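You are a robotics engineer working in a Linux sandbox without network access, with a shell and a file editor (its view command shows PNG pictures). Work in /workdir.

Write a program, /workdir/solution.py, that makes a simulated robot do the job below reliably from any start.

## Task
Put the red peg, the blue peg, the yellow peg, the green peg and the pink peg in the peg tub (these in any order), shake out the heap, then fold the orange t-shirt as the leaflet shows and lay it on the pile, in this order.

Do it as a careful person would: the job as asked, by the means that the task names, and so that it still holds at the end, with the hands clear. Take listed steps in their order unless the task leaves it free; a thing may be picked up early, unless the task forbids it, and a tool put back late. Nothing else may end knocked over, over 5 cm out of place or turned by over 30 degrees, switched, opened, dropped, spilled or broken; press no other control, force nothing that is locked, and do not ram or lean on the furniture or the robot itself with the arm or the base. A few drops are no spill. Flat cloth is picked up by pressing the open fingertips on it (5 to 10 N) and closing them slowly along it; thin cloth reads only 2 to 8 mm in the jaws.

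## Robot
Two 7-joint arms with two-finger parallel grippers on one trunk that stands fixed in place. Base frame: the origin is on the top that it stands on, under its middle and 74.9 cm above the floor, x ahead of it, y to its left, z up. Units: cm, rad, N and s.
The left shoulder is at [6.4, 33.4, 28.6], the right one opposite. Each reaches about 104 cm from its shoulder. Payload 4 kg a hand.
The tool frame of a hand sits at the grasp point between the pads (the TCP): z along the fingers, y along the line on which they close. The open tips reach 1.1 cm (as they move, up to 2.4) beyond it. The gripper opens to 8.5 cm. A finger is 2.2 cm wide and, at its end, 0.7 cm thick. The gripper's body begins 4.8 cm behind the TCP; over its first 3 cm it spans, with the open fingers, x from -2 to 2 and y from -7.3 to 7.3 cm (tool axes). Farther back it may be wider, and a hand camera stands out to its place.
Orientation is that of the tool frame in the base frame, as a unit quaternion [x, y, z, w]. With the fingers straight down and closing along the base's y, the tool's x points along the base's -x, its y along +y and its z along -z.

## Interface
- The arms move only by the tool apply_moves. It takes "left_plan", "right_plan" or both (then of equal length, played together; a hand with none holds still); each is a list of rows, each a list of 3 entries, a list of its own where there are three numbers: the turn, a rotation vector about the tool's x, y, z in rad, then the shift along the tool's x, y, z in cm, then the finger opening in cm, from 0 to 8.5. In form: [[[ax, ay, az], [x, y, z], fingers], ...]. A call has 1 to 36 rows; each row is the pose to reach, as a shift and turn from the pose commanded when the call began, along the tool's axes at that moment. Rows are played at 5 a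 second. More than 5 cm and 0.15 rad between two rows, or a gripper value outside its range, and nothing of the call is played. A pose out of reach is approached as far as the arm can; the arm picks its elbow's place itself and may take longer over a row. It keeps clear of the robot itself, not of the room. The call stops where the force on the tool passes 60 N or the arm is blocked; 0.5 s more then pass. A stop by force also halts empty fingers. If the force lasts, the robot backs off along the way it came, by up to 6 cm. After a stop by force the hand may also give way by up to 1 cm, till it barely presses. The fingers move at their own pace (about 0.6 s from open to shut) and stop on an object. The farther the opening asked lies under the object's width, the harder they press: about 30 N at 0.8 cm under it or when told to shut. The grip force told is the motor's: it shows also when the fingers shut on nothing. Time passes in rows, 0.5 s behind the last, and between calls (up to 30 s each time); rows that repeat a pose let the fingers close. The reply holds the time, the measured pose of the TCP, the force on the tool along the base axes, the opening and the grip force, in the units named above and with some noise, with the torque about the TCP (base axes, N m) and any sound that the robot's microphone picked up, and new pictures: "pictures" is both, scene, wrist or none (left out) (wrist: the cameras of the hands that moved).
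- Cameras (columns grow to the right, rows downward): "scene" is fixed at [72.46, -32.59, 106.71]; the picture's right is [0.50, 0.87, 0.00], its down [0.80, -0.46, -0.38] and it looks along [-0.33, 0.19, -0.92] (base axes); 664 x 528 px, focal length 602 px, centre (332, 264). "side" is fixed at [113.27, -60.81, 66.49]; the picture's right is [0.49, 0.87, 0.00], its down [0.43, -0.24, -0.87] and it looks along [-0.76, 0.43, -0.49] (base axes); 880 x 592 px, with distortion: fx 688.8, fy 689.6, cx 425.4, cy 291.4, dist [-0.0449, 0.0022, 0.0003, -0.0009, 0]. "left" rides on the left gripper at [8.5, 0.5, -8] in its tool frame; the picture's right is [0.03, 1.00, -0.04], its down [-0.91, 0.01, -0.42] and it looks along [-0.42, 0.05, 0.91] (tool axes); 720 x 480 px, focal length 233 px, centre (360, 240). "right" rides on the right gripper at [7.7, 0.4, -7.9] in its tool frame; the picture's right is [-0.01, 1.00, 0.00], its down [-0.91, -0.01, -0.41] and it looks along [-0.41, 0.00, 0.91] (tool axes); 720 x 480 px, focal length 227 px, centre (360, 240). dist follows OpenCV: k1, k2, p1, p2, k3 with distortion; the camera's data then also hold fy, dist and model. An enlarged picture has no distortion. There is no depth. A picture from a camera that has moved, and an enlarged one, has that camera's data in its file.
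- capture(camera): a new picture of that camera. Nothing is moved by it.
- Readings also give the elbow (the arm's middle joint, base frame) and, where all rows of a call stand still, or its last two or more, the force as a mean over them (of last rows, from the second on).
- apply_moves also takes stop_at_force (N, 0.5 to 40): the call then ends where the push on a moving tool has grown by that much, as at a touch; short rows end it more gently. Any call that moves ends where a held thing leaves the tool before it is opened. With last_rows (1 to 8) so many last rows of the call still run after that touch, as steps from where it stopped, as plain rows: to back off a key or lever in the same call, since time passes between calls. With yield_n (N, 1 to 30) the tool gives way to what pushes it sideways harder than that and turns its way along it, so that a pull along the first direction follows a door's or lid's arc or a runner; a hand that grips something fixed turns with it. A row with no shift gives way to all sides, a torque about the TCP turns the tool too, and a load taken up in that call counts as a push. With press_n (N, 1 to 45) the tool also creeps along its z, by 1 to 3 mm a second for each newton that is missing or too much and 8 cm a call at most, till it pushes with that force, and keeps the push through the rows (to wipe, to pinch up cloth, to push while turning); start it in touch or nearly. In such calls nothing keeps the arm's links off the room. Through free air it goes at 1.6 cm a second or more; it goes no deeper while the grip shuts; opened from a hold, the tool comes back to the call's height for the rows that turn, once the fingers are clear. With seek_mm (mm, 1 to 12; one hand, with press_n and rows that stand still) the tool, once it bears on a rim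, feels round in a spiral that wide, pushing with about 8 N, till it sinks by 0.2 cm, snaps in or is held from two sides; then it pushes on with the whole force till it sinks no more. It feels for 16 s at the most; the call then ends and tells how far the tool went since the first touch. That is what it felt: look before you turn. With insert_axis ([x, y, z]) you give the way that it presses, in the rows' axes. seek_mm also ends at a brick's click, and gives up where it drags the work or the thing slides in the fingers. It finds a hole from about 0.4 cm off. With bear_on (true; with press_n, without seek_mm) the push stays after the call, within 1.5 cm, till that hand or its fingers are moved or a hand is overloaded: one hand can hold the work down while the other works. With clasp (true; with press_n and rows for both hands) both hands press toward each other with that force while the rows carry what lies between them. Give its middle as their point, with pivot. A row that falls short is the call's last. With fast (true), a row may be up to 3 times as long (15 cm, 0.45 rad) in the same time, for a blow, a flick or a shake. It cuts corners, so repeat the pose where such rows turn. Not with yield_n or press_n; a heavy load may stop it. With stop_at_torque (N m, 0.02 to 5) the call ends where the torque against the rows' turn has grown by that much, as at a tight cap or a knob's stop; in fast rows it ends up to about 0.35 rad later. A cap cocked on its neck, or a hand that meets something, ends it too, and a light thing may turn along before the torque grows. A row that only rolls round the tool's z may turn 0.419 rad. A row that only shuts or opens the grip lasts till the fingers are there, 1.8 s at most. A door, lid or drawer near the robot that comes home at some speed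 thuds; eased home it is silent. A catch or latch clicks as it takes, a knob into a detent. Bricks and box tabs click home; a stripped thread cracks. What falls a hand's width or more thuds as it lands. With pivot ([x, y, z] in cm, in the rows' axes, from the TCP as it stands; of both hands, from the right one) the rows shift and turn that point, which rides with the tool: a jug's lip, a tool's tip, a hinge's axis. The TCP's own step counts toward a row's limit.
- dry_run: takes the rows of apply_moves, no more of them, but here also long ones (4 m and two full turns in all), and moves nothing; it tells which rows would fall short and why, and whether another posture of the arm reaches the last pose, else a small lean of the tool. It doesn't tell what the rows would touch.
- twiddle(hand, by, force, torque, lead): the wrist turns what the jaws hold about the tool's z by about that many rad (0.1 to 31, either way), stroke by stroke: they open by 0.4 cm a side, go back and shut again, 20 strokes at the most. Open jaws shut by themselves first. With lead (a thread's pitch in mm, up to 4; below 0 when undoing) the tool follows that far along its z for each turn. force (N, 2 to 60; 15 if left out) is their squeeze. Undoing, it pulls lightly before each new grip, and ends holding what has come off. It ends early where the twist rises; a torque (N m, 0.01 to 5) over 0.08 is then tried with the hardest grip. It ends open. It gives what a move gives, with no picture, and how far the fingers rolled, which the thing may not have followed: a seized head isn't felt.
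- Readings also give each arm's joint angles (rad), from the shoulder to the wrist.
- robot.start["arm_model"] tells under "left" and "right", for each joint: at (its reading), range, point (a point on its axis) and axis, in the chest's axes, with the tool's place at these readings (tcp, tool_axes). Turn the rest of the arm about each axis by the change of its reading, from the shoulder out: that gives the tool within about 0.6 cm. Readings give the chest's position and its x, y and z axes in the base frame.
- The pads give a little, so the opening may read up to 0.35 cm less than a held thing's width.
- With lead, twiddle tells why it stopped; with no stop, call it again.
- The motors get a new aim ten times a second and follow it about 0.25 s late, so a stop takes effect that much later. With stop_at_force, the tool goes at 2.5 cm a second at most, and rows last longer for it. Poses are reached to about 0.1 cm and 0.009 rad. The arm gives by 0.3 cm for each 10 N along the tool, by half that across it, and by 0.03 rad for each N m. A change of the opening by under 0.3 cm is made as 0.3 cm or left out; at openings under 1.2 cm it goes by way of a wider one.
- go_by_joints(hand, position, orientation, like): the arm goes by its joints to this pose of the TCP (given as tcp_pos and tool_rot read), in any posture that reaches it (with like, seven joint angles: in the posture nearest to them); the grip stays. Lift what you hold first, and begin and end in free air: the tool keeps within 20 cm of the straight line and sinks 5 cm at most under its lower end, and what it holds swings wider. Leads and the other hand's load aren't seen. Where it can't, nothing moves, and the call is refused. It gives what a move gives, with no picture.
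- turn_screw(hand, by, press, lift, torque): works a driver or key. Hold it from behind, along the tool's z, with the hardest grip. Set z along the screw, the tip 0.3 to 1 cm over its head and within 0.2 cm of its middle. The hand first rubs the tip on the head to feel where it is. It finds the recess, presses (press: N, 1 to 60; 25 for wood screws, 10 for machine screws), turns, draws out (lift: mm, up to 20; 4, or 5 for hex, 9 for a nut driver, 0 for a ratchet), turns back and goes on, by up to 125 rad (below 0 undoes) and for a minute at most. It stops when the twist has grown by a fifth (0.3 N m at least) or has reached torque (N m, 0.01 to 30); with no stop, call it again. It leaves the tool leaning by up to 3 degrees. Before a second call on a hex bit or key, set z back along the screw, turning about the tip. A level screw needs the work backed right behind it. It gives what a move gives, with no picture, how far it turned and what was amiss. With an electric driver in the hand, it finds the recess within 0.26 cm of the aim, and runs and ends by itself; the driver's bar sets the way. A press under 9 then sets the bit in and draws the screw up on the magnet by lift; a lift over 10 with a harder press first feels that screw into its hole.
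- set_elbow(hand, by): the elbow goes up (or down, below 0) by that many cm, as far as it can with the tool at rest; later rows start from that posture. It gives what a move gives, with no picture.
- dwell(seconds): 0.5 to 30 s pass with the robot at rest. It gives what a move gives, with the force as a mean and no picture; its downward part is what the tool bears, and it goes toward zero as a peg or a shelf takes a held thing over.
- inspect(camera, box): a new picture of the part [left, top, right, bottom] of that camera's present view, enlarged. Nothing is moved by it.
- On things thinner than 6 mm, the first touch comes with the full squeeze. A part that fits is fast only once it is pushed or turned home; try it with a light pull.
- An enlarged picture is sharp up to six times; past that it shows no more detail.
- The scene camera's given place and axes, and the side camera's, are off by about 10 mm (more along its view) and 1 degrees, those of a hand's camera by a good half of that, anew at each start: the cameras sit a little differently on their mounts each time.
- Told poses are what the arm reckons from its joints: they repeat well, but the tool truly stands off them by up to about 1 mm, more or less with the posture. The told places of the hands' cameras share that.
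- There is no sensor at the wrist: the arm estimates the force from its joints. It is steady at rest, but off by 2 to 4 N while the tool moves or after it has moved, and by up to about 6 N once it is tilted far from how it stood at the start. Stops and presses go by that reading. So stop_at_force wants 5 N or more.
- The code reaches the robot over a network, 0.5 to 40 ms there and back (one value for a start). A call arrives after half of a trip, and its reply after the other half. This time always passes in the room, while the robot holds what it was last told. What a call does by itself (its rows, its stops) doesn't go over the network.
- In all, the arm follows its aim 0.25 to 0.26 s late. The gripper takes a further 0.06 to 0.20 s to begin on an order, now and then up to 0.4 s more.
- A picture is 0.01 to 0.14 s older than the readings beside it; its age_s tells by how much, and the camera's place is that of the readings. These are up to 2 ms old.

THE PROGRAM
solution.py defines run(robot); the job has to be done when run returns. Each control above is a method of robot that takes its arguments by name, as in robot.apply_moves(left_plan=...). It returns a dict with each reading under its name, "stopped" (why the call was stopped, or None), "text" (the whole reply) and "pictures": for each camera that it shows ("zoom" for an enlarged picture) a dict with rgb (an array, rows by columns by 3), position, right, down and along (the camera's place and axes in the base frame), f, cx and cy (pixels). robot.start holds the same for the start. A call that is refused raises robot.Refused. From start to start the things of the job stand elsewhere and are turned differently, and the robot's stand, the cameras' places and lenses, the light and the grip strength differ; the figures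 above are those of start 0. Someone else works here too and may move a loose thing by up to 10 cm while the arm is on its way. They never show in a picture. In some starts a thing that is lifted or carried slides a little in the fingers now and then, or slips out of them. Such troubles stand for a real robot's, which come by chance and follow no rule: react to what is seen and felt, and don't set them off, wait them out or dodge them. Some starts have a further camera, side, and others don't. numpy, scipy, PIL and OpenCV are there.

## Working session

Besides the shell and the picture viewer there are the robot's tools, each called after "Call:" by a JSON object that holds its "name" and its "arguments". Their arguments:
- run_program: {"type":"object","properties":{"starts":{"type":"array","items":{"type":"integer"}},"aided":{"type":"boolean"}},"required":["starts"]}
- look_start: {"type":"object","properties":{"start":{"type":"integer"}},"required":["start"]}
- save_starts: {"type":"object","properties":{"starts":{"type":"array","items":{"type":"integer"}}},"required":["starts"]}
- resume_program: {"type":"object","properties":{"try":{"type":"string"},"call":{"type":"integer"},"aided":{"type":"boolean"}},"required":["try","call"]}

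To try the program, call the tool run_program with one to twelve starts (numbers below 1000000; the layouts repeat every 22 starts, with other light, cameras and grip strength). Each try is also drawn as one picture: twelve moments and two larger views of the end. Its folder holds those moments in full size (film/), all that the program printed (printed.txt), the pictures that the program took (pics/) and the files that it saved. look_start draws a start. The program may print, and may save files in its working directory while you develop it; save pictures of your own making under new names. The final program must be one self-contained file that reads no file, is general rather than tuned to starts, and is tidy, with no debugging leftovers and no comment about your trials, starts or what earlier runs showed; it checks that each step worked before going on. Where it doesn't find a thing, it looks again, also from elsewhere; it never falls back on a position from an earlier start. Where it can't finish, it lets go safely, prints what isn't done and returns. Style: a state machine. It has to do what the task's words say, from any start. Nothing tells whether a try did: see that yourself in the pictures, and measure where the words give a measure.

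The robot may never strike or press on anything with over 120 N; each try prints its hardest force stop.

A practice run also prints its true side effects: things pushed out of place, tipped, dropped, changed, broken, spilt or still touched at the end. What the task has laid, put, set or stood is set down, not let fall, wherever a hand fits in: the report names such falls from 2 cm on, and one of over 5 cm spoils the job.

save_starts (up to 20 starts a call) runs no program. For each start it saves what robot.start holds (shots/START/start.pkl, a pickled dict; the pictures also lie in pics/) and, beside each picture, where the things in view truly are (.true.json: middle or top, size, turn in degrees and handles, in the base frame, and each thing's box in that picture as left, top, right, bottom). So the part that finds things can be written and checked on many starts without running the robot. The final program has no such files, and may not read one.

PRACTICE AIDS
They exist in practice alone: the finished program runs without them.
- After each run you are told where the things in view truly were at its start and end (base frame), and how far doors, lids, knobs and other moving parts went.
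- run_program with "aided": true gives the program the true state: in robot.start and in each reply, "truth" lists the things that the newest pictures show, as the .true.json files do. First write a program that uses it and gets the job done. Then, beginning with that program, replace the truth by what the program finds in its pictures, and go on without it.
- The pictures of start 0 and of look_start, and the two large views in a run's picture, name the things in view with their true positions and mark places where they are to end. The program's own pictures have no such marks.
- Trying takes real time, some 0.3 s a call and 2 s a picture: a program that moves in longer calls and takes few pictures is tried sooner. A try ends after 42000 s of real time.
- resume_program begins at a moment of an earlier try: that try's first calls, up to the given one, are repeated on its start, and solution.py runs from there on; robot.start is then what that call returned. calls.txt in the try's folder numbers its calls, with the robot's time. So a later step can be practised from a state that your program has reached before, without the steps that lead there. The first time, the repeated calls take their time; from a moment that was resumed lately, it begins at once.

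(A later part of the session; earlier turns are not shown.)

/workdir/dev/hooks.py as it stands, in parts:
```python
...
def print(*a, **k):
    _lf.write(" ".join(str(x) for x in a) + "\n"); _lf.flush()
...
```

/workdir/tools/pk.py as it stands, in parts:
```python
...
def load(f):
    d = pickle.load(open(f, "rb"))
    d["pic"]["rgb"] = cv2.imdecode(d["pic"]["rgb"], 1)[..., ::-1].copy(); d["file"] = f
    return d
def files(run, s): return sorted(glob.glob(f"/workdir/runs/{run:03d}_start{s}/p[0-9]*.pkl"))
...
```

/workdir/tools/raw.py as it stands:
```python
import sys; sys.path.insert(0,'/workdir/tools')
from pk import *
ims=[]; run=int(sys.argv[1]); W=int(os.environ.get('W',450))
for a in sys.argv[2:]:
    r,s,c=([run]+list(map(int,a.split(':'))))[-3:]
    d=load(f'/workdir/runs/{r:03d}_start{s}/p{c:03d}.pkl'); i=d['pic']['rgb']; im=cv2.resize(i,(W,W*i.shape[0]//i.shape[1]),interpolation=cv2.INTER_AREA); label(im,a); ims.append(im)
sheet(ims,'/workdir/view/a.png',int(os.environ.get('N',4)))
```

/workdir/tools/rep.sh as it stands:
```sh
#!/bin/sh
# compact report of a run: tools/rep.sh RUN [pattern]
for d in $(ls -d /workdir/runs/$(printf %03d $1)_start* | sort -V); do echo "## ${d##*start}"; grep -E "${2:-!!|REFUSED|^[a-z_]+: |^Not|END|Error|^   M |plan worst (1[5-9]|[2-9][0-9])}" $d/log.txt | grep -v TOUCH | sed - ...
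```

Call:
{"name": "run_program", "arguments": {"starts": [61,73,74,75,76,77,78,79,81,82,84,89], "aided": true}}

```text
start 61: the program ran to its end; ended at 1001 s after 506 calls; force stops 0; side effects: wa peg board was pushed out of place; picture: runs/036_start61/film.png
truly, at the start (base frame, cm): red peg middle [17.6, -30.3, 0.5], turned 8.0 degrees; peg tub inside top [19.4, -16.7, 1.2], turned 86.0 degrees; blue peg middle [30.5, -17.4, 1.4], turned 174.0 degrees; yellow peg middle [31.5, -12.1, 1.4], turned 177.0 degrees; green peg middle [46.7, -25.5, 0.7], turned -118.0 degrees; pink peg middle [43.1, -14.0, 1.4], turned -83.0 degrees; orange t-shirt middle [14.9, 16.5, 3.1], its own corners (two of the hem, then the upper outer ends) [[22.7, 18.0, 0.1], [15.6, 16.2, 0.1], [8.7, 25.6, 0.0], [21.4, 9.6, 0.0]], the middle of its top edge [6.3, 17.6, 0.4], 21% lying open
truly, at the end (base frame, cm): red peg middle [25.3, -44.3, 1.8], turned -4.0 degrees; peg tub inside top [25.5, -40.7, 1.2], turned 86.0 degrees; blue peg middle [25.7, -38.0, 2.0], turned 176.0 degrees; yellow peg middle [20.1, -3.4, 0.5], turned 156.0 degrees; green peg middle [25.2, -42.3, 2.0], turned 175.0 degrees; pink peg middle [25.5, -40.6, 1.8], turned -2.0 degrees; orange t-shirt middle [30.0, 8.0, 1.3], its own corners (two of the hem, then the upper outer ends) [[34.7, 18.6, 0.9], [29.8, 16.8, 0.9], [22.3, 13.1, 1.0], [39.7, 9.9, 1.0]], the middle of its top edge [32.2, 18.2, 0.1], 26% lying open; folded cream t-shirt middle [37.5, 45.5, 3.9], turned 101.0 degrees; folded blue t-shirt middle [37.3, 45.7, 1.8], turned 99.0 degrees; pile board middle [37.5, 46.0, 0.4], turned 100.0 degrees; folding leaflet middle [-14.4, 17.9, 13.2], turned 86.0 degrees

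start 73: the program ran to its end; ended at 470 s after 249 calls; force stops 0; side effects: none; picture: runs/036_start73/film.png
truly, at the start (base frame, cm): red peg middle [26.6, -38.3, 1.4], turned -149.0 degrees; peg tub inside top [26.9, -13.6, 1.2], turned 0.0 degrees; blue peg middle [26.9, -24.8, 1.4], turned 88.0 degrees; yellow peg middle [33.2, -39.1, 1.4], turned -34.0 degrees; green peg middle [16.3, -39.7, 0.7], turned -42.0 degrees; pink peg middle [13.8, -21.7, 0.5], turned 66.0 degrees; orange t-shirt middle [59.7, -5.2, 3.1], its own corners (two of the hem, then the upper outer ends) [[61.4, -12.9, 0.0], [59.4, -5.9, 0.0], [68.6, 1.3, 0.0], [53.0, -11.9, 0.0]], the middle of its top edge [60.5, 3.5, 0.4], 20% lying open; peg tub middle [26.9, -13.6, 2.6], turned 0.0 degrees; peg board middle [26.9, -23.6, 0.3], turned 0.0 degrees; folding leaflet middle [62.5, 20.6, 13.2], turned 3.0 degrees
truly, at the end (base frame, cm): red peg middle [26.9, -13.7, 1.8], turned -88.0 degrees; peg tub inside top [26.9, -13.6, 1.2], turned 0.0 degrees; blue peg middle [23.1, -13.8, 1.8], turned 93.0 degrees; yellow peg middle [24.9, -14.1, 1.8], turned -90.0 degrees; green peg middle [28.5, -13.7, 2.0], turned -85.0 degrees; pink peg middle [30.4, -13.5, 1.8], turned 94.0 degrees; orange t-shirt middle [90.1, -20.0, 6.3], its own corners (two of the hem, then the upper outer ends) [[82.6, -15.6, 6.5], [91.3, -11.3, 6.1], [94.1, -16.8, 6.4], [85.6, -18.4, 5.5]], the middle of its top edge [86.5, -9.1, 5.1], 28% lying open; folding leaflet middle [62.5, 20.6, 13.2], turned 3.0 degrees

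start 74: the program ran to its end; ended at 732 s after 377 calls; force stops 0; side effects: none; picture: runs/036_start74/film.png
truly, at the start (base frame, cm): red peg middle [23.0, -15.8, 1.5], turned 100.0 degrees; peg tub inside top [27.1, -3.7, 1.3], turned 6.0 degrees; blue peg middle [16.7, -19.8, 0.6], turned -81.0 degrees; yellow peg middle [33.8, -14.9, 1.5], turned 97.0 degrees; green peg middle [32.3, -28.1, 1.5], turned 32.0 degrees; pink peg middle [17.2, -29.5, 0.6], turned -76.0 degrees; orange t-shirt middle [64.5, 9.2, 3.1], its own corners (two of the hem, then the upper outer ends) [[66.7, 1.6, 0.1], [64.3, 8.5, 0.1], [73.1, 16.2, 0.1], [58.2, 2.2, 0.1]], the middle of its top edge [64.9, 17.9, 0.5], 21% lying open; peg tub middle [27.1, -3.7, 2.7], turned 6.0 degrees; folding leaflet middle [51.0, 32.4, 13.2], turned 0.0 degrees; peg board middle [28.2, -13.7, 0.4], turned 6.0 degrees
truly, at the end (base frame, cm): red peg middle [23.8, -4.2, 1.9], turned 97.0 degrees; peg tub inside top [27.1, -3.8, 1.3], turned 6.0 degrees; blue peg middle [27.4, -3.8, 1.9], turned -82.0 degrees; yellow peg middle [30.8, -3.4, 1.9], turned 96.0 degrees; green peg middle [26.0, -3.8, 2.1], turned 96.0 degrees; pink peg middle [29.4, -3.6, 2.1], turned -81.0 degrees; orange t-shirt middle [91.3, -8.7, 6.3], its own corners (two of the hem, then the upper outer ends) [[83.0, -5.9, 6.1], [89.4, 0.1, 5.5], [93.5, -0.5, 6.6], [84.1, -10.6, 6.4]], the middle of its top edge [83.0, 0.4, 5.2], 30% lying open; folding leaflet middle [51.0, 32.4, 13.2], turned 0.0 degrees

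start 75: the program ran to its end; ended at 508 s after 265 calls; force stops 0; side effects: none; picture: runs/036_start75/film.png
truly, at the start (base frame, cm): red peg middle [18.4, -21.3, 0.9], turned 95.0 degrees; peg tub inside top [23.5, -9.7, 0.7], turned 1.0 degrees; blue peg middle [23.8, -20.9, 0.9], turned 89.0 degrees; yellow peg middle [8.2, -12.1, 0.0], turned -116.0 degrees; green peg middle [9.9, -23.0, 0.0], turned 136.0 degrees; pink peg middle [27.4, -30.6, 0.9], turned 98.0 degrees; orange t-shirt middle [54.4, 3.8, 2.6], its own corners (two of the hem, then the upper outer ends) [[56.3, -3.9, -0.4], [54.1, 3.1, -0.4], [63.2, 10.5, -0.5], [47.8, -3.0, -0.5]], the middle of its top edge [55.1, 12.5, -0.1], 20% lying open; folding leaflet middle [47.9, 28.4, 12.7], turned 3.0 degrees; peg board middle [23.8, -19.7, -0.1], turned 1.0 degrees; peg tub middle [23.5, -9.7, 2.1], turned 1.0 degrees
truly, at the end (base frame, cm): red peg middle [27.1, -9.5, 1.3], turned 90.0 degrees; peg tub inside top [23.5, -9.7, 0.7], turned 1.0 degrees; blue peg middle [19.7, -9.7, 1.3], turned 102.0 degrees; yellow peg middle [25.5, -9.2, 1.5], turned 96.0 degrees; green peg middle [21.5, -9.5, 1.3], turned 97.0 degrees; pink peg middle [23.1, -9.6, 1.3], turned 92.0 degrees; orange t-shirt middle [90.2, -9.7, 6.0], its own corners (two of the hem, then the upper outer ends) [[84.1, -6.5, 5.0], [89.2, 0.4, 5.2], [93.5, -2.7, 6.3], [86.3, -7.7, 6.1]], the middle of its top edge [83.5, -0.8, 4.6], 28% lying open; folding leaflet middle [47.9, 28.4, 12.7], turned 3.0 degrees

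start 76: the program ran to its end; ended at 795 s after 410 calls; force stops 0; side effects: none; picture: runs/036_start76/film.png
truly, at the start (base frame, cm): red peg middle [20.1, -18.7, 1.4], turned 104.0 degrees; peg tub inside top [23.5, -6.4, 1.2], turned 10.0 degrees; blue peg middle [10.1, -9.7, 0.5], turned -104.0 degrees; yellow peg middle [30.8, -17.1, 1.4], turned 101.0 degrees; green peg middle [21.6, -33.1, 1.4], turned 119.0 degrees; pink peg middle [29.7, -31.3, 1.4], turned 44.0 degrees; orange t-shirt middle [57.7, 4.0, 3.1], its own corners (two of the hem, then the upper outer ends) [[61.0, -3.2, 0.0], [57.6, 3.3, 0.0], [65.2, 12.1, 0.0], [52.5, -3.8, 0.0]], the middle of its top edge [56.9, 12.7, 0.4], 20% lying open; folding leaflet middle [43.8, 28.2, 13.2], turned 5.0 degrees; peg tub middle [23.5, -6.4, 2.6], turned 10.0 degrees
truly, at the end (base frame, cm): red peg middle [20.2, -7.2, 1.8], turned 101.0 degrees; peg tub inside top [23.5, -6.4, 1.2], turned 10.0 degrees; blue peg middle [23.7, -6.5, 1.8], turned -79.0 degrees; yellow peg middle [27.2, -5.8, 1.8], turned 101.0 degrees; green peg middle [25.9, -6.3, 2.0], turned 103.0 degrees; pink peg middle [22.3, -6.4, 2.0], turned 99.0 degrees; orange t-shirt middle [50.6, -8.8, 0.7], its own corners (two of the hem, then the upper outer ends) [[41.9, 13.1, 4.2], [67.2, 8.9, 0.7], [66.7, -25.8, 1.7], [28.5, -12.9, 2.0]], the middle of its top edge [46.9, -28.2, 0.6], 81% lying open; folding leaflet middle [43.8, 28.2, 13.2], turned 5.0 degrees

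start 77: the program ran to its end; ended at 1001 s after 511 calls; force stops 0; side effects: wa pile board was pushed out of place; picture: runs/036_start77/film.png
truly, at the start (base frame, cm): red peg middle [13.2, -18.8, 0.5], turned 103.0 degrees; peg tub inside top [24.8, -9.1, 1.2], turned 3.0 degrees; blue peg middle [25.3, -20.3, 1.4], turned 91.0 degrees; yellow peg middle [30.7, -20.6, 1.4], turned 94.0 degrees; green peg middle [22.1, -30.4, 1.4], turned 87.0 degrees; pink peg middle [30.3, -33.7, 1.4], turned -150.0 degrees; orange t-shirt middle [61.8, 0.4, 3.0], its own corners (two of the hem, then the upper outer ends) [[62.8, -7.5, 0.0], [61.5, -0.3, 0.0], [71.3, 6.0, 0.0], [54.5, -5.7, 0.0]], the middle of its top edge [63.5, 8.9, 0.4], 21% lying open; folding leaflet middle [58.7, 27.9, 13.1], turned -3.0 degrees; peg tub middle [24.8, -9.1, 2.6], turned 3.0 degrees
truly, at the end (base frame, cm): red peg middle [26.4, -9.3, 1.8], turned 93.0 degrees; peg tub inside top [24.7, -9.4, 1.2], turned 2.0 degrees; blue peg middle [21.3, -9.8, 1.8], turned 92.0 degrees; yellow peg middle [28.1, -9.4, 1.8], turned 90.0 degrees; green peg middle [24.6, -9.3, 1.8], turned 95.0 degrees; pink peg middle [22.9, -9.5, 1.8], turned -86.0 degrees; orange t-shirt middle [50.2, -23.3, 1.3], its own corners (two of the hem, then the upper outer ends) [[48.8, -32.6, 0.3], [53.2, -33.2, 0.3], [56.6, -23.8, 1.6], [49.3, -23.6, 1.5]], the middle of its top edge [51.1, -34.5, 0.0], 27% lying open; folded cream t-shirt middle [85.0, -6.9, 3.9], turned -13.0 degrees; folded blue t-shirt middle [85.7, -7.3, 1.8], turned -16.0 degrees; pile board middle [85.4, -7.1, 0.3], turned -14.0 degrees; folding leaflet middle [58.7, 27.9, 13.1], turned -3.0 degrees

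start 78: the program ran to its end; ended at 424 s after 227 calls; force stops 0; side effects: none; picture: runs/036_start78/film.png
truly, at the start (base frame, cm): red peg middle [22.8, -24.0, 1.3], turned 99.0 degrees; peg tub inside top [27.3, -12.1, 1.1], turned 5.0 degrees; blue peg middle [14.2, -20.4, 0.4], turned -75.0 degrees; yellow peg middle [33.6, -23.4, 1.3], turned 96.0 degrees; green peg middle [16.3, -33.8, 0.4], turned -85.0 degrees; pink peg middle [33.8, -37.1, 1.3], turned 52.0 degrees; orange t-shirt middle [58.2, -2.5, 2.9], its own corners (two of the hem, then the upper outer ends) [[56.5, -10.3, -0.1], [57.7, -3.1, -0.1], [69.1, -0.5, -0.1], [49.3, -5.7, -0.1]], the middle of its top edge [62.7, 4.9, 0.3], 20% lying open; folding leaflet middle [56.2, 25.0, 13.0], turned 1.0 degrees; peg tub middle [27.3, -12.1, 2.5], turned 5.0 degrees; peg board middle [28.1, -22.1, 0.2], turned 5.0 degrees
truly, at the end (base frame, cm): red peg middle [23.3, -12.5, 1.7], turned 94.0 degrees; peg tub inside top [27.3, -12.1, 1.1], turned 5.0 degrees; blue peg middle [27.2, -12.2, 1.7], turned -83.0 degrees; yellow peg middle [30.5, -11.8, 1.7], turned 94.0 degrees; green peg middle [25.4, -12.8, 1.7], turned -83.0 degrees; pink peg middle [28.9, -11.6, 1.7], turned 100.0 degrees; orange t-shirt middle [89.1, -18.0, 6.2], its own corners (two of the hem, then the upper outer ends) [[83.4, -12.4, 5.8], [91.3, -9.9, 6.0], [90.2, -13.0, 6.6], [84.6, -16.1, 5.9]], the middle of its top edge [87.1, -6.3, 5.0], 30% lying open; folding leaflet middle [56.2, 25.0, 13.0], turned 1.0 degrees

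start 79: the program ran to its end; ended at 155 s after 93 calls; force stops 0; side effects: none; picture: runs/036_start79/film.png
truly, at the start (base frame, cm): red peg middle [19.2, -19.5, 1.4], turned 93.0 degrees; peg tub inside top [24.8, -8.1, 1.2], turned -1.0 degrees; blue peg middle [24.6, -19.3, 1.4], turned 87.0 degrees; yellow peg middle [30.0, -20.0, 1.4], turned 90.0 degrees; green peg middle [10.7, -22.5, 0.5], turned -122.0 degrees; pink peg middle [26.4, -32.7, 1.4], turned 157.0 degrees; orange t-shirt middle [53.9, -0.2, 3.1], its own corners (two of the hem, then the upper outer ends) [[55.0, -8.0, 0.0], [53.6, -0.9, 0.0], [63.3, 5.6, 0.0], [46.6, -6.2, 0.0]], the middle of its top edge [55.4, 8.4, 0.4], 21% lying open; folding leaflet middle [51.3, 25.2, 13.2], turned 2.0 degrees; peg tub middle [24.8, -8.1, 2.6], turned -1.0 degrees; peg board middle [24.6, -18.1, 0.4], turned -1.0 degrees
truly, at the end (base frame, cm): red peg middle [28.7, -8.6, 1.8], turned 93.0 degrees; peg tub inside top [25.6, -8.5, 1.2], turned 2.0 degrees; blue peg middle [21.7, -8.6, 1.8], turned 93.0 degrees; yellow peg middle [24.5, -8.7, 1.8], turned 89.0 degrees; green peg middle [10.7, -22.5, 0.5], turned -122.0 degrees; pink peg middle [28.6, -33.0, 1.4], turned 160.0 degrees; orange t-shirt middle [53.9, -0.2, 3.1], its own corners (two of the hem, then the upper outer ends) [[55.0, -8.0, 0.0], [53.6, -0.9, 0.0], [63.3, 5.6, 0.0], [46.6, -6.2, 0.0]], the middle of its top edge [55.4, 8.4, 0.4], 21% lying open; folding leaflet middle [51.3, 25.2, 13.2], turned 2.0 degrees

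start 81: the program ran to its end; ended at 465 s after 234 calls; force stops 0; side effects: none; picture: runs/036_start81/film.png
truly, at the start (base frame, cm): red peg middle [19.2, -37.5, 0.1], turned -40.0 degrees; peg tub inside top [28.3, -10.6, 0.8], turned 5.0 degrees; blue peg middle [29.3, -21.8, 1.0], turned 93.0 degrees; yellow peg middle [34.7, -21.9, 1.0], turned 96.0 degrees; green peg middle [17.1, -28.4, 0.1], turned 114.0 degrees; pink peg middle [33.6, -36.8, 0.8], turned -141.0 degrees; orange t-shirt middle [65.0, 1.7, 2.6], its own corners (two of the hem, then the upper outer ends) [[65.5, -6.2, -0.4], [64.7, 1.0, -0.4], [74.8, 6.7, -0.4], [57.4, -3.9, -0.4]], the middle of its top edge [67.2, 10.1, 0.0], 20% lying open; peg tub middle [28.3, -10.6, 2.2], turned 5.0 degrees; folding leaflet middle [52.4, 27.0, 12.7], turned 11.0 degrees; peg board middle [29.2, -20.6, -0.1], turned 5.0 degrees
truly, at the end (base frame, cm): red peg middle [29.8, -11.0, 1.4], turned -83.0 degrees; peg tub inside top [28.3, -10.6, 0.8], turned 5.0 degrees; blue peg middle [25.0, -11.3, 1.4], turned 97.0 degrees; yellow peg middle [31.6, -10.4, 1.4], turned 96.0 degrees; green peg middle [28.0, -11.2, 1.4], turned 102.0 degrees; pink peg middle [26.4, -10.7, 2.6], turned -86.0 degrees; orange t-shirt middle [98.3, -13.2, 6.1], its own corners (two of the hem, then the upper outer ends) [[92.6, -6.6, 5.0], [100.2, -3.7, 5.0], [101.2, -10.1, 5.7], [91.6, -9.6, 6.0]], the middle of its top edge [95.9, -1.7, 4.7], 27% lying open; folding leaflet middle [52.4, 26.9, 12.7], turned 11.0 degrees

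start 82: the program ran to its end; ended at 110 s after 56 calls; force stops 0; side effects: none; picture: runs/036_start82/film.png
truly, at the start (base frame, cm): red peg middle [27.1, 70.4, -0.4], turned 165.0 degrees; peg tub inside top [41.1, 43.1, 0.3], turned -145.0 degrees; blue peg middle [34.7, 52.3, 0.5], turned -57.0 degrees; yellow peg middle [29.9, 49.7, 0.5], turned -54.0 degrees; green peg middle [32.0, 62.5, 0.5], turned -61.0 degrees; pink peg middle [26.3, 58.4, 0.5], turned -48.0 degrees; orange t-shirt middle [14.3, 14.5, 2.2], its own corners (two of the hem, then the upper outer ends) [[10.1, 21.3, -0.8], [14.3, 15.3, -0.8], [8.0, 5.5, -0.9], [18.5, 23.0, -0.9]], the middle of its top edge [16.3, 6.1, -0.5], 21% lying open; folding leaflet middle [33.6, -5.3, 12.3], turned -130.0 degrees; peg board middle [35.4, 51.3, -0.5], turned -145.0 degrees; peg tub middle [41.1, 43.1, 1.7], turned -145.0 degrees
truly, at the end (base frame, cm): red peg middle [27.1, 70.4, -0.4], turned 165.0 degrees; peg tub inside top [41.1, 43.1, 0.3], turned -145.0 degrees; blue peg middle [34.7, 52.3, 0.5], turned -57.0 degrees; yellow peg middle [29.9, 49.7, 0.5], turned -54.0 degrees; green peg middle [32.0, 62.5, 0.5], turned -61.0 degrees; pink peg middle [26.3, 58.4, 0.5], turned -48.0 degrees; orange t-shirt middle [14.3, 14.5, 2.2], its own corners (two of the hem, then the upper outer ends) [[10.1, 21.3, -0.8], [14.3, 15.3, -0.8], [8.0, 5.5, -0.9], [18.5, 23.0, -0.9]], the middle of its top edge [16.3, 6.1, -0.5], 21% lying open; peg tub middle [41.1, 43.1, 1.7], turned -145.0 degrees; peg board middle [35.4, 51.3, -0.5], turned -145.0 degrees

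start 84: the program ran to its end; ended at 447 s after 236 calls; force stops 0; side effects: none; picture: runs/036_start84/film.png
truly, at the start (base frame, cm): red peg middle [15.6, -35.0, -0.1], turned -84.0 degrees; peg tub inside top [24.6, -10.0, 0.6], turned 5.0 degrees; blue peg middle [25.7, -21.1, 0.8], turned 93.0 degrees; yellow peg middle [31.1, -21.2, 0.8], turned 96.0 degrees; green peg middle [12.2, -11.9, -0.1], turned -64.0 degrees; pink peg middle [29.8, -33.6, 0.8], turned -19.0 degrees; orange t-shirt middle [57.8, 0.1, 2.5], its own corners (two of the hem, then the upper outer ends) [[61.3, -7.1, -0.5], [57.8, -0.7, -0.5], [65.1, 8.4, -0.6], [52.8, -7.9, -0.6]], the middle of its top edge [56.7, 8.7, -0.2], 21% lying open; folding leaflet middle [49.3, 25.9, 12.6], turned 0.0 degrees; peg tub middle [24.6, -10.0, 2.0], turned 5.0 degrees
truly, at the end (base frame, cm): red peg middle [26.0, -9.8, 2.4], turned -78.0 degrees; peg tub inside top [24.6, -10.0, 0.6], turned 5.0 degrees; blue peg middle [21.3, -10.2, 1.2], turned 96.0 degrees; yellow peg middle [24.7, -9.9, 1.2], turned 94.0 degrees; green peg middle [28.2, -9.9, 1.2], turned -85.0 degrees; pink peg middle [22.9, -10.1, 1.2], turned -84.0 degrees; orange t-shirt middle [83.0, -12.0, 5.7], its own corners (two of the hem, then the upper outer ends) [[72.0, -9.4, 4.9], [81.5, -1.4, 4.5], [85.3, -4.4, 6.0], [75.4, -15.7, 5.5]], the middle of its top edge [76.0, -2.2, 4.5], 29% lying open; folding leaflet middle [49.3, 25.9, 12.6], turned 0.0 degrees

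start 89: the program ran to its end; ended at 1003 s after 478 calls; force stops 0; side effects: wa peg board was pushed out of place; wa tee is still touched; picture: runs/036_start89/film.png
truly, at the start (base frame, cm): red peg middle [28.8, -25.5, 0.5], turned -38.0 degrees; peg tub inside top [17.0, -11.9, 1.2], turned 92.0 degrees; blue peg middle [28.2, -11.6, 1.4], turned 180.0 degrees; yellow peg middle [28.6, -6.1, 1.4], turned -177.0 degrees; green peg middle [41.6, -24.9, 0.5], turned -125.0 degrees; pink peg middle [41.7, -8.0, 1.4], turned -109.0 degrees; orange t-shirt middle [5.4, 15.9, 3.1], its own corners (two of the hem, then the upper outer ends) [[13.3, 16.8, 0.0], [6.1, 15.6, 0.0], [0.0, 25.5, 0.0], [11.3, 8.5, 0.0]], the middle of its top edge [-3.0, 17.7, 0.4], 20% lying open
truly, at the end (base frame, cm): red peg middle [23.2, -36.0, 1.8], turned 1.0 degrees; peg tub inside top [23.0, -35.9, 1.2], turned 91.0 degrees; blue peg middle [23.1, -32.4, 1.8], turned -178.0 degrees; yellow peg middle [23.2, -39.2, 1.8], turned -179.0 degrees; green peg middle [23.4, -37.4, 3.0], turned -179.0 degrees; pink peg middle [22.9, -34.4, 1.8], turned -178.0 degrees; orange t-shirt middle [29.5, -4.0, 30.5], its own corners (two of the hem, then the upper outer ends) [[12.5, -6.8, 51.2], [41.5, -0.8, 51.8], [46.7, -0.4, 17.2], [12.4, -7.4, 16.8]], the middle of its top edge [31.5, -3.9, 11.5], 12% lying open
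```

```bash
cd /workdir; W=200 tools/rep.sh 36 '!!|REFUSED|^[a-z_]+: |^Not|END|Error|^   M c[0-9]+ (check|fold)' | grep -v 'TOUCH\|CAP' | sed -E 's/ open 0.*//; s/fill=[0-9.]+ //'
```

```text
## 61
c248 apply_m2 L[11,-3.4,48.6] h-14 l[-12,-14] o0.0 F[0,0,0] sw1 R[40.3,-13.7,48.7] h-15 l[10,6] o0.32 F[1,2,0] sw0 !! stopped in row 2 (left hand): the held thing left the tool
lay_by_shoulders: what was held left the fingers
REFUSED go_by_joints go_by_joints was refused: it found no way there; nothing moved
judge: go_by_joints was refused: it found no way there; nothing moved
M c498 fold_hem length=43.2 width=18.2 out=1.4 off=-0.00319 w3=16.8 w20=18.6 w35=17.9 at [24.0, -22.0] 79
END t=1000.8 real=5576 cpu=78
## 73
M c197 fold_hem length=43.8 width=17.2 out=0.568 off=0.0923 w3=16.5 w20=17.2 w35=17.1 at [49.0, 6.0] 280
M c207 check_packet length=21.8 width=17.3 out=0.412 at [54.0, -25.0] 281
M c233 check_pile collar=0.685 length=22.6 width=18.1 dv=0.529 du=0.245 turn=0.497 edges=0.764 out=0.664 at [54.0, -25.0] 281
END t=470.4 real=2349 cpu=39
## 74
M c170 fold_hem length=42.9 width=19.4 out=0.844 off=0.157 w3=18.1 w20=19.4 w35=19.1 at [51.0, 12.0] 282
c172 apply_m4 L[43.9,10.6,1.3] h-169 l[20,4] o3.84 F[0,-2,-1] sw4 R[58.5,12.5,0.4] h11 l[6,1] o3.75 F[-1,2,0] sw5 !! left hand out of reach: row 3 (row 3: the arm would meet the other arm; short by 0.
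M c180 check_packet length=23.3 width=19.6 out=0.789 at [57.0, -18.0] 282
M c215 check_pile collar=1.57 length=23.1 width=11.1 dv=-1.7 du=-1.06 turn=-0.825 edges=5.15 out=5.23 at [57.0, -18.0] 283
M c224 check_packet length=18.9 width=16.4 out=1.76 at [57.0, -19.0] 272
M c324 fold_hem length=43.2 width=18 out=0.592 off=-0.0685 w3=17.4 w20=17.9 w35=18.3 at [52.0, 12.0] 280
M c334 check_packet length=22.2 width=18.2 out=0.461 at [58.0, -19.0] 281
M c362 check_pile collar=0.992 length=23.5 width=18.4 dv=0.114 du=0.544 turn=1.46 edges=1.11 out=1.24 at [58.0, -19.0] 281
END t=732.4 real=3848 cpu=63
## 75
c62 apply_m1 R[9.7,-22.8,0] h-36 l[-43,12] o0.75 F[3,-1,7] sw3 !! stopped in row 1 (right hand): the held thing left the tool
M c214 fold_hem length=43.7 width=17 out=0.511 off=0.563 w3=16.2 w20=17.3 w35=17.3 at [45.0, 8.0] 288
M c224 check_packet length=22.2 width=17.5 out=0.438 at [55.0, -21.0] 288
M c251 check_pile collar=1.01 length=22.9 width=18.5 dv=-0.595 du=-0.396 turn=-2.36 edges=1.07 out=0.994 at [55.0, -21.0] 288
END t=508.2 real=2294 cpu=43
## 76
Not done: shake out the heap; fold the t-shirt; lay it neatly on the pile
END t=794.9 real=4947 cpu=60
## 77
M c257 fold_hem length=43.9 width=18 out=1.45 off=-0.144 w3=16.6 w20=18.6 w35=17.9 at [47.0, 3.0] 284
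M c267 check_packet length=22.2 width=18.2 out=0.652 at [54.0, -28.0] 284
M c293 check_pile collar=1.85 length=22.9 width=20 dv=0.0526 du=0.768 turn=6.8 edges=2.6 out=1.66 at [54.0, -28.0] 284
M c302 check_packet length=19.6 width=18.3 out=2.51 at [55.0, -29.0] 267
return_pile: the hands did not hold the board
M c466 fold_hem length=42.4 width=19.6 out=3.47 off=-0.66 w3=17 w20=18.6 w35=20.7 at [49.0, 6.0] 273
M c477 fold_hem length=43.4 width=18.1 out=0.438 off=0.0924 w3=16.9 w20=18.5 w35=18 at [49.0, 6.0] 273
c478 apply_m18 L[41.8,6.6,17.1] h-138 l[27,-3] o3.85 F[-2,0,1] sw2 R[55.1,7.8,10.9] h1 l[-0,0] o3.85 F[-0,0,2] sw6 !! left hand out of reach: row 13 (row 13: the arm would meet the other arm; short by
fold_hem: a move fell short
M c485 fold_hem length=43.4 width=18.1 out=0.423 off=0.103 w3=16.9 w20=18.5 w35=18 at [49.0, 6.0] 273
M c495 check_packet length=22.7 width=18 out=0.469 at [50.0, -24.0] 273
fetch_pile: the hands did not hold the board
M c510 check_packet length=22.6 width=18 out=0.468 at [50.0, -24.0] 273
END t=1001.4 real=5454 cpu=84
## 78
M c165 fold_hem length=43.6 width=18.9 out=1.81 off=-0.516 w3=16.5 w20=18.6 w35=20 at [49.0, 8.0] 279
M c175 fold_hem length=43.5 width=18.2 out=0.691 off=-0.268 w3=16.3 w20=18.4 w35=19.1 at [49.0, 8.0] 279
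M c185 check_packet length=22.6 width=19.2 out=0.437 at [54.0, -23.0] 280
M c212 check_pile collar=0.898 length=22.9 width=19.8 dv=0.426 du=0.795 turn=1.22 edges=1.5 out=0.605 at [53.0, -23.0] 280
END t=423.9 real=1929 cpu=43
## 79
choose_peg: the arms can't get there
choose_peg: the arms can't get there
choose_peg: the arms can't get there
choose_peg: the arms can't get there
choose_peg: the arms can't get there
choose_peg: the arms can't get there
choose_peg: the arms can't get there
choose_peg: the arms can't get there
choose_peg: the arms can't get there
choose_peg: the arms can't get there
choose_peg: the arms can't get there
choose_peg: the arms can't get there
choose_peg: the arms can't get there
choose_peg: the arms can't get there
choose_peg: the arms can't get there
choose_peg: the arms can't get there
choose_peg: the arms can't get there
Not done: put the pegs in the tub; shake out the heap; fold the t-shirt; lay it neatly on the pile
END t=155.1 real=174 cpu=19
## 81
M c177 fold_hem length=43.8 width=17.5 out=0.657 off=-0.51 w3=16.6 w20=17.8 w35=17.5 at [48.0, 10.0] 288
M c187 check_packet length=21.8 width=17.8 out=0.292 at [57.0, -20.0] 289
c195 apply_m2 L[84.5,16.5,1.4] h-141 l[13,-2] o0.0 F[-1,-1,-1] sw1 R[55.5,0.6,-0.4] h38 l[-1,-1] o0.0 F[1,1,0] sw8 !! the left upper arm leant on something, up to 53 N / hardest press of base, trunk o
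c196 apply_m3 L[84.5,16.8,8.7] h-150 l[19,-7] o0.0 F[-1,-0,-1] sw6 R[55.7,0.6,10.1] h30 l[0,-0] o0.0 F[0,2,1] sw7 !! the left upper arm leant on something, up to 53 N / hardest press of base, trunk or
c197 apply_m14 L[71.7,9.8,24.1] h-60 l[11,-4] o4.03 F[-1,-1,-1] sw0 R[42.1,-44.1,35.9] h30 l[-0,0] o3.0 F[0,3,0] sw4 !! hardest press of base, trunk or arm so far: 53 N
c199 apply_m9 L[42,44.2,36] h-45 l[0,-0] o4.03 F[-0,0,-2] sw1 R[49.8,-22.7,35.6] h30 l[-0,0] o3.99 F[1,1,0] sw7 !! hardest press of base, trunk or arm so far: 53 N
M c201 check_packet length=21.8 width=17.8 out=0.275 at [57.0, -20.0] 289
c202 apply_m10 L[62.5,9.6,23] h-60 l[5,-18] o4.03 F[-0,0,0] sw1 R[42,-44.2,36.1] h30 l[0,0] o3.99 F[0,2,1] sw3 !! hardest press of base, trunk or arm so far: 53 N
c204 apply_m8 L[42,44.1,36] h-45 l[-0,-0] o4.03 F[0,-0,0] sw0 R[49.8,-22.8,35.9] h30 l[0,0] o3.99 F[2,1,0] sw7 !! hardest press of base, trunk or arm so far: 53 N
c207 apply_m16 L[47.4,-12.7,4.6] h19 l[34,-1] o5.51 F[1,-1,1] sw19 R[61.3,-8.5,5.4] h19 l[16,-8] o5.51 F[0,2,1] sw5 !! hardest press of base, trunk or arm so far: 53 N
c209 apply_m4 L[47.1,-12.8,-0.2] h19 l[33,-1] o5.54 F[1,-1,1] sw8 R[61.1,-8.4,0.7] h19 l[16,-7] o5.51 F[0,3,1] sw5 !! hardest press of base, trunk or arm so far: 53 N
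c210 apply_m1 L[47.5,-14.6,-0.5] h19 l[33,-2] o0.82 F[1,-2,6] sw8 R[61.7,-10,0.2] h19 l[16,-7] o0.82 F[0,1,1] sw5 !! hardest press of base, trunk or arm so far: 53 N
c211 apply_m34 L[82.3,15,29.5] h-61 l[22,-23] o0.76 F[-2,-0,-0] sw5 R[89.4,2.3,29.7] h-61 l[48,12] o0.79 F[2,4,-0] sw2 !! hardest press of base, trunk or arm so far: 53 N
c212 apply_m16 L[62.9,4.3,5.9] h-61 l[8,-31] o0.76 F[-1,0,1] sw14 R[69.8,-8.4,5.9] h-61 l[20,-3] o0.79 F[2,3,2] sw3 !! hardest press of base, trunk or arm so far: 53 N
c213 apply_m1 L[62.9,4.1,6.1] h-61 l[8,-31] o4.55 F[-1,0,-2] sw14 R[69.9,-8.4,6.4] h-61 l[20,-3] o4.52 F[1,1,-0] sw3 !! hardest press of base, trunk or arm so far: 53 N
c214 apply_m4 L[58.5,1.9,6] h-61 l[7,-29] o4.55 F[-1,0,-0] sw13 R[65.4,-10.8,6] h-61 l[25,5] o4.52 F[-2,2,0] sw3 !! hardest press of base, trunk or arm so far: 53 N
c215 apply_m2 L[58.4,1.7,13] h-61 l[7,-28] o4.55 F[-3,-1,-1] sw12 R[65.4,-10.8,13] h-61 l[24,5] o4.52 F[-0,0,-1] sw4 !! hardest press of base, trunk or arm so far: 53 N
c216 apply_m9 L[65.7,11,33] h-60 l[22,-10] o4.03 F[-1,1,-0] sw6 R[42.1,-44,36] h-45 l[-0,0] o4.52 F[-1,1,2] sw3 !! hardest press of base, trunk or arm so far: 53 N
M c218 check_pile collar=0.0525 length=23.2 width=17.5 dv=0.0405 du=-0.157 turn=1.78 edges=1.21 out=0.318 at [57.0, -20.0] 289
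c219 apply_m4 L[62.4,9.5,23.1] h-60 l[5,-18] o4.03 F[-1,1,-1] sw8 !! hardest press of base, trunk or arm so far: 53 N
c221 apply_m13 L[84.2,15.6,9.6] h29 l[18,-18] o0.0 F[-1,0,0] sw1 R[54.8,-0.8,10.3] h29 l[6,3] o0.0 F[0,-0,1] sw12 !! hardest press of base, trunk or arm so far: 53 N
c223 apply_m5 L[84.2,15.5,-0.3] h29 l[17,-18] o0.0 F[-0,0,2] sw1 R[54.9,-0.7,-0.2] h29 l[5,3] o0.0 F[-2,1,1] sw6 !! hardest press of base, trunk or arm so far: 53 N
c224 apply_m2 L[82.2,14.4,-0.2] h29 l[17,-18] o0.0 F[-0,0,0] sw1 R[56.8,0.4,-0.3] h29 l[5,3] o0.0 F[0,3,1] sw5 !! hardest press of base, trunk or arm so far: 53 N
c225 apply_m5 L[81.7,14.6,-0.2] h29 l[18,-17] o0.0 F[11,7,0] sw1 R[57.3,0.6,-0.4] h29 l[4,2] o0.0 F[-13,-7,6] sw5 !! hardest press of base, trunk or arm so far: 53 N
c226 apply_m36 L[88.2,1.5,-0.4] h97 l[38,6] o0.0 F[-6,17,6] sw8 R[94,-26.4,0] h95 l[29,7] o0.0 F[4,-15,-2] sw4 !! hardest press of base, trunk or arm so far: 53 N
c227 apply_m3 L[89,1.1,-0.4] h99 l[39,8] o0.0 F[-4,18,5] sw7 R[93.5,-27,-0.3] h97 l[32,8] o0.0 F[3,-15,-1] sw6 !! hardest press of base, trunk or arm so far: 53 N
c228 apply_m2 L[88.2,2.4,-0] h99 l[39,8] o0.0 F[0,0,2] sw9 R[93.8,-28.4,-0.4] h97 l[32,8] o0.0 F[-1,1,-0] sw6 !! hardest press of base, trunk or arm so far: 53 N
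c229 apply_m3 L[88.4,3.9,10.1] h99 l[33,-2] o0.0 F[-0,-1,1] sw6 R[93.6,-29.6,10.1] h99 l[32,5] o0.0 F[-0,4,2] sw5 !! hardest press of base, trunk or arm so far: 53 N
c230 apply_m12 L[42.1,44.2,35.9] h60 l[0,-0] o3.0 F[-1,1,0] sw1 R[78.4,-15.7,22.9] h15 l[23,5] o3.99 F[0,2,1] sw0 !! hardest press of base, trunk or arm so far: 53 N
c232 apply_m1 L[42.2,44.2,36.3] h60 l[0,0] o2.67 F[0,1,-2] sw1 R[78.3,-15.7,23.4] h15 l[23,5] o2.81 F[0,2,2] sw0 !! hardest press of base, trunk or arm so far: 53 N
c233 apply_m2 L[40.4,50,39.3] h60 l[0,0] o2.67 F[1,-1,-2] sw1 R[79.8,-21.4,26.4] h15 l[23,5] o2.81 F[1,4,2] sw0 !! hardest press of base, trunk or arm so far: 53 N
c234 apply_m8 L[42,44,35.9] h60 l[0,0] o3.0 F[-1,2,0] sw1 R[41.9,-44,35.9] h15 l[0,0] o3.07 F[-0,1,0] sw0 !! hardest press of base, trunk or arm so far: 53 N
END t=464.6 real=2381 cpu=45
## 82
study_pile: the arms can't get there
study_pile: the arms can't get there
study_pile: the arms can't get there
Not done: put the pegs in the tub; shake out the heap; fold the t-shirt; lay it neatly on the pile
END t=110.2 real=121 cpu=15
## 84
M c168 fold_hem length=44.6 width=19 out=2.48 off=-0.202 w3=17.2 w20=18.7 w35=20.1 at [47.0, 8.0] 276
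M c178 fold_hem length=43.9 width=17.9 out=0.837 off=0.345 w3=17.2 w20=18.1 w35=17.6 at [47.0, 8.0] 276
M c189 check_packet length=21.4 width=18.6 out=0.487 at [51.0, -23.0] 277
M c203 check_packet length=21.4 width=18.6 out=0.454 at [51.0, -24.0] 277
M c222 check_pile collar=0.0598 length=23 width=19.5 dv=0.121 du=0.511 turn=-0.6 edges=0.92 out=0.314 at [51.0, -24.0] 277
END t=447.5 real=2198 cpu=45
## 89
M c186 fold_hem length=42.5 width=18.8 out=1.18 off=-0.0595 w3=15.8 w20=19.7 w35=18.6 at [24.0, 18.0] 274
M c197 check_packet length=22.4 width=19.2 out=0.585 at [26.0, -13.0] 278
M c225 check_pile collar=0.392 length=20.3 width=18.2 dv=-0.578 du=-0.503 turn=-3.42 edges=2.43 out=1.14 at [26.0, -13.0] 278
M c234 check_packet length=20.2 width=14.4 out=1.42 at [25.0, -15.0] 264
M c342 fold_hem length=43 width=17.6 out=0.48 off=-0.0414 w3=16.4 w20=18 w35=17.3 at [32.0, -13.0] 110
check_packet: the arms can't get there
M c356 check_packet length=22.3 width=17.7 out=0.277 at [20.0, 17.0] 110
c372 apply_m36 L[30.3,13.2,13.2] h39 l[0,-33] o5.49 F[-0,2,-1] sw1 R[28.8,9.6,5.1] h17 l[-9,10] o5.49 F[-2,0,1] sw2 !! stopped in row 29 (left hand): the arm was blocked (hand on the other arm)
lay_on_pile: a move was stopped: stopped in row 29 (left hand): the arm was blocked (hand on the other arm); the commanded pose is now the measured one
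M c378 check_packet length=22.3 width=17.7 out=0.312 at [20.0, 17.0] 110
c384 apply_m29 L[32.2,12.8,14] h10 l[0,-35] o5.49 F[-0,3,-1] sw6 R[26.3,10.6,15.1] h-26 l[-16,35] o5.49 F[-2,2,-1] sw4 !! stopped in row 17 (left hand): the arm was blocked (hand on the other arm)
lay_on_pile: a move was stopped: stopped in row 17 (left hand): the arm was blocked (hand on the other arm); the commanded pose is now the measured one
M c390 check_packet length=22.3 width=17.7 out=0.284 at [20.0, 17.0] 110
c401 apply_m36 L[11.2,27.2,29.5] h-2 l[3,33] o0.68 F[-1,-0,-2] sw0 R[25.6,27.2,29.6] h-7 l[-22,26] o0.81 F[-1,2,0] sw3 !! left hand out of reach: row 18 (row 18: the arm would meet the robot's body; s
lay_on_pile: a move fell short
M c410 check_packet length=14.6 width=17 out=2.42 at [31.0, 18.0] 51
END t=1002.6 real=5159 cpu=129
```

```bash
cd /workdir; cat tools/cl.sh; grep -n "can't get" runs/036_start79/log.txt | head -1; sed -E 's/\[[0-9]+s\] //; s/ qL.*//' runs/036_start79/log.txt | awk '/== stow_peg/{n++} n>=3' | head -42 | cut -c1-260
```

```text
#!/bin/bash
# cl.sh RUN start:from-to ...
r=$(printf %03d $1); shift
for a in "$@"; do s=${a%%:*}; x=${a#*:}; echo "## $s"; awk -v a=${x%-*} -v b=${x#*-} '{ if (match($0,/^   c[0-9]+/)) n=substr($1,2)+0; if (n>=a && n<=b && $0 !~ /^==/) print }' /workdir/runs/${r}_start$s/log.txt | sed -E 's/\[[0-9]+s\] t=[0-9.]+ //; s/^ +//; s/ qL.*//; s/apply_m/m/; s/# open.*//; s/ sw[0-5]\b//g' | cut -c1-${W:-200}; done
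88:choose_peg: the arms can't get there
== stow_peg t=89.6 c55
   c56 t=91.1 apply_m4 L[24.7,-8,11.9] h-90 l[0,0] o1.73 F[1,2,-1] sw8
   c57 t=91.1 capture
   c58 t=92.3 apply_m2 L[24.6,-8.2,5.9] h-90 l[-0,-0] o1.73 F[1,-1,0] sw8
   c59 t=95.0 apply_m11 L[24.6,-8.1,1.9] h-90 l[0,-0] o1.73 F[1,-0,-1] sw7
   c60 t=95.9 apply_m1 L[24.6,-8.1,2] h-90 l[0,-0] o2.68 F[-0,-1,-0] sw7
   c61 t=96.9 apply_m2 L[24.6,-8,8] h-90 l[0,-1] o2.68 F[2,-2,-2] sw8
== choose_peg t=96.9 c61
   c62 t=102.1 apply_m22 L[42,43.8,36.1] h-45 l[-0,-0] o2.95 F[0,-1,-1] sw1 R[-2.6,-24.7,26.9] h-15 l[1,-15] o4.09 F[0,2,-1] sw4
   c63 t=102.1 capture
== choose_peg t=102.1 c63
   c64 t=109.1 apply_m27 L[-1.8,-15.4,28.5] h-105 l[-33,-21] o4.09 F[1,-2,-1] sw15 R[42,-44,36] h-15 l[0,-0] o4.09 F[-0,1,-1] sw6
   c65 t=110.8 set_elb L[-1.7,-15.4,28.3] h-105 l[-33,-21] o4.09 F[-0,-2,-2] sw8
   c66 t=110.8 capture
== choose_peg t=110.8 c66
   c67 t=115.3 apply_m17 L[41.7,44.2,36] h-45 l[0,-0] o4.09 F[0,-1,-1] sw0 R[-5.4,-56,35] h15 l[2,15] o4.09 F[0,2,1] sw2
   c68 t=115.3 capture
== choose_peg t=115.3 c68
choose_peg: the arms can't get there
== recover t=115.3 c68
== clear_hands t=115.3 c68
   c69 t=119.4 apply_m1 L[41.7,44.1,36.4] h-45 l[0,-0] o2.75 F[-0,-1,-1] sw0 R[-5.3,-56,35.2] h15 l[2,15] o2.75 F[0,2,2] sw2
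   c70 t=121.0 apply_m2 L[40,49.8,39.3] h-45 l[0,-0] o2.75 F[2,-2,-1] sw1 R[-10.8,-53.3,38.2] h15 l[2,15] o2.75 F[-0,-0,-0] sw2
   c71 t=125.0 apply_m16 L[42,44,35.9] h-45 l[-0,0] o3.08 F[2,1,-2] sw0 R[42,-44,36.2] h-0 l[0,0] o3.08 F[1,1,1] sw13
   c72 t=128.1 set_elb R[42,-44.1,36.3] h-0 l[0,0] o3.08 F[-1,1,-1] sw1
== choose_peg t=128.1 c72
choose_peg: the arms can't get there
== recover t=128.1 c72
== clear_hands t=128.1 c72
   c73 t=130.6 apply_m1 L[42,44,36.3] h-45 l[-0,0] o2.75 F[1,-1,-1] sw0 R[42,-44,36.6] h-0 l[0,0] o2.75 F[0,1,-1] sw1
== choose_peg t=130.6 c73
choose_peg: the arms can't get there
== recover t=130.6 c73
== clear_hands t=130.6 c73
   c74 t=131.7 apply_m1 L[42,44.1,36.6] h-45 l[-0,0] o2.75 F[1,-0,-2] sw0 R[42,-44.1,36.9] h-0 l[0,0] o2.75 F[0,1,-2] sw1
== choose_peg t=131.7 c74
choose_peg: the arms can't get there
== recover t=131.7 c74
== clear_hands t=131.7 c74
   c75 t=132.9 apply_m1 L[42,44.1,36.9] h-45 l[-0,0] o2.75 F[0,-0,-3] sw0 R[42,-44,37.2] h-0 l[0,0] o2.75 F[-0,2,-1] sw1
== choose_peg t=132.9 c75
choose_peg: the arms can't get there
```

```bash
cd /workdir && python3 - <<'E'
import sys,math; sys.path.insert(0,'tools')
from pk import *
for f in files(36,79)[6:]:
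    d=pickle.load(open(f,'rb')); r=d['mem']['room']
    print(f[-7:-4],d['state'],d['hand'],*[(k,r[k][1].round(1).tolist(),round(math.degrees(r[k][2]))) for k in ('board','tub')], {h:t.round(2).tolist() for h,t in d['mem']['tint'].items()} if f.endswith('019.pkl') else '')
E
python3 tools/raw.py 36 $(grep -A4 '== choose_peg' runs/036_start79/log.txt | grep capture | head -4 | sed -E 's/^ *c([0-9]+).*/79:\1/')
```

```text
018 study_pile right ('board', [23.9, -17.8], 88) ('tub', [23.9, -17.8], 88) 
021 choose_peg left ('board', [23.9, -17.8], 88) ('tub', [23.9, -17.8], 88) 
023 take_peg left ('board', [24.8, -18.0], 88) ('tub', [24.7, -8.1], -2) 
029 stow_peg left ('board', [24.8, -18.0], 88) ('tub', [24.7, -8.1], -2) 
035 choose_peg left ('board', [24.8, -18.0], 88) ('tub', [24.7, -8.1], -2) 
037 take_peg left ('board', [24.9, -18.0], 88) ('tub', [24.6, -8.1], 0) 
043 stow_peg left ('board', [24.9, -18.0], 88) ('tub', [24.6, -8.1], 0) 
049 choose_peg left ('board', [24.9, -18.0], 88) ('tub', [24.6, -8.1], 0) 
051 take_peg left ('board', [5.2, -16.7], 69) ('tub', [24.6, -8.0], 0) 
057 stow_peg left ('board', [5.2, -16.7], 69) ('tub', [24.6, -8.0], 0) 
063 choose_peg right ('board', [5.2, -16.7], 69) ('tub', [24.6, -8.0], 0) 
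066 choose_peg left ('board', [4.3, -50.9], -21) ('tub', [24.6, -8.0], 0) 
068 choose_peg right ('board', [8.1, -50.7], -86) ('tub', [24.6, -8.0], 0) 
/workdir/view/a.png (300, 1800, 3)
```

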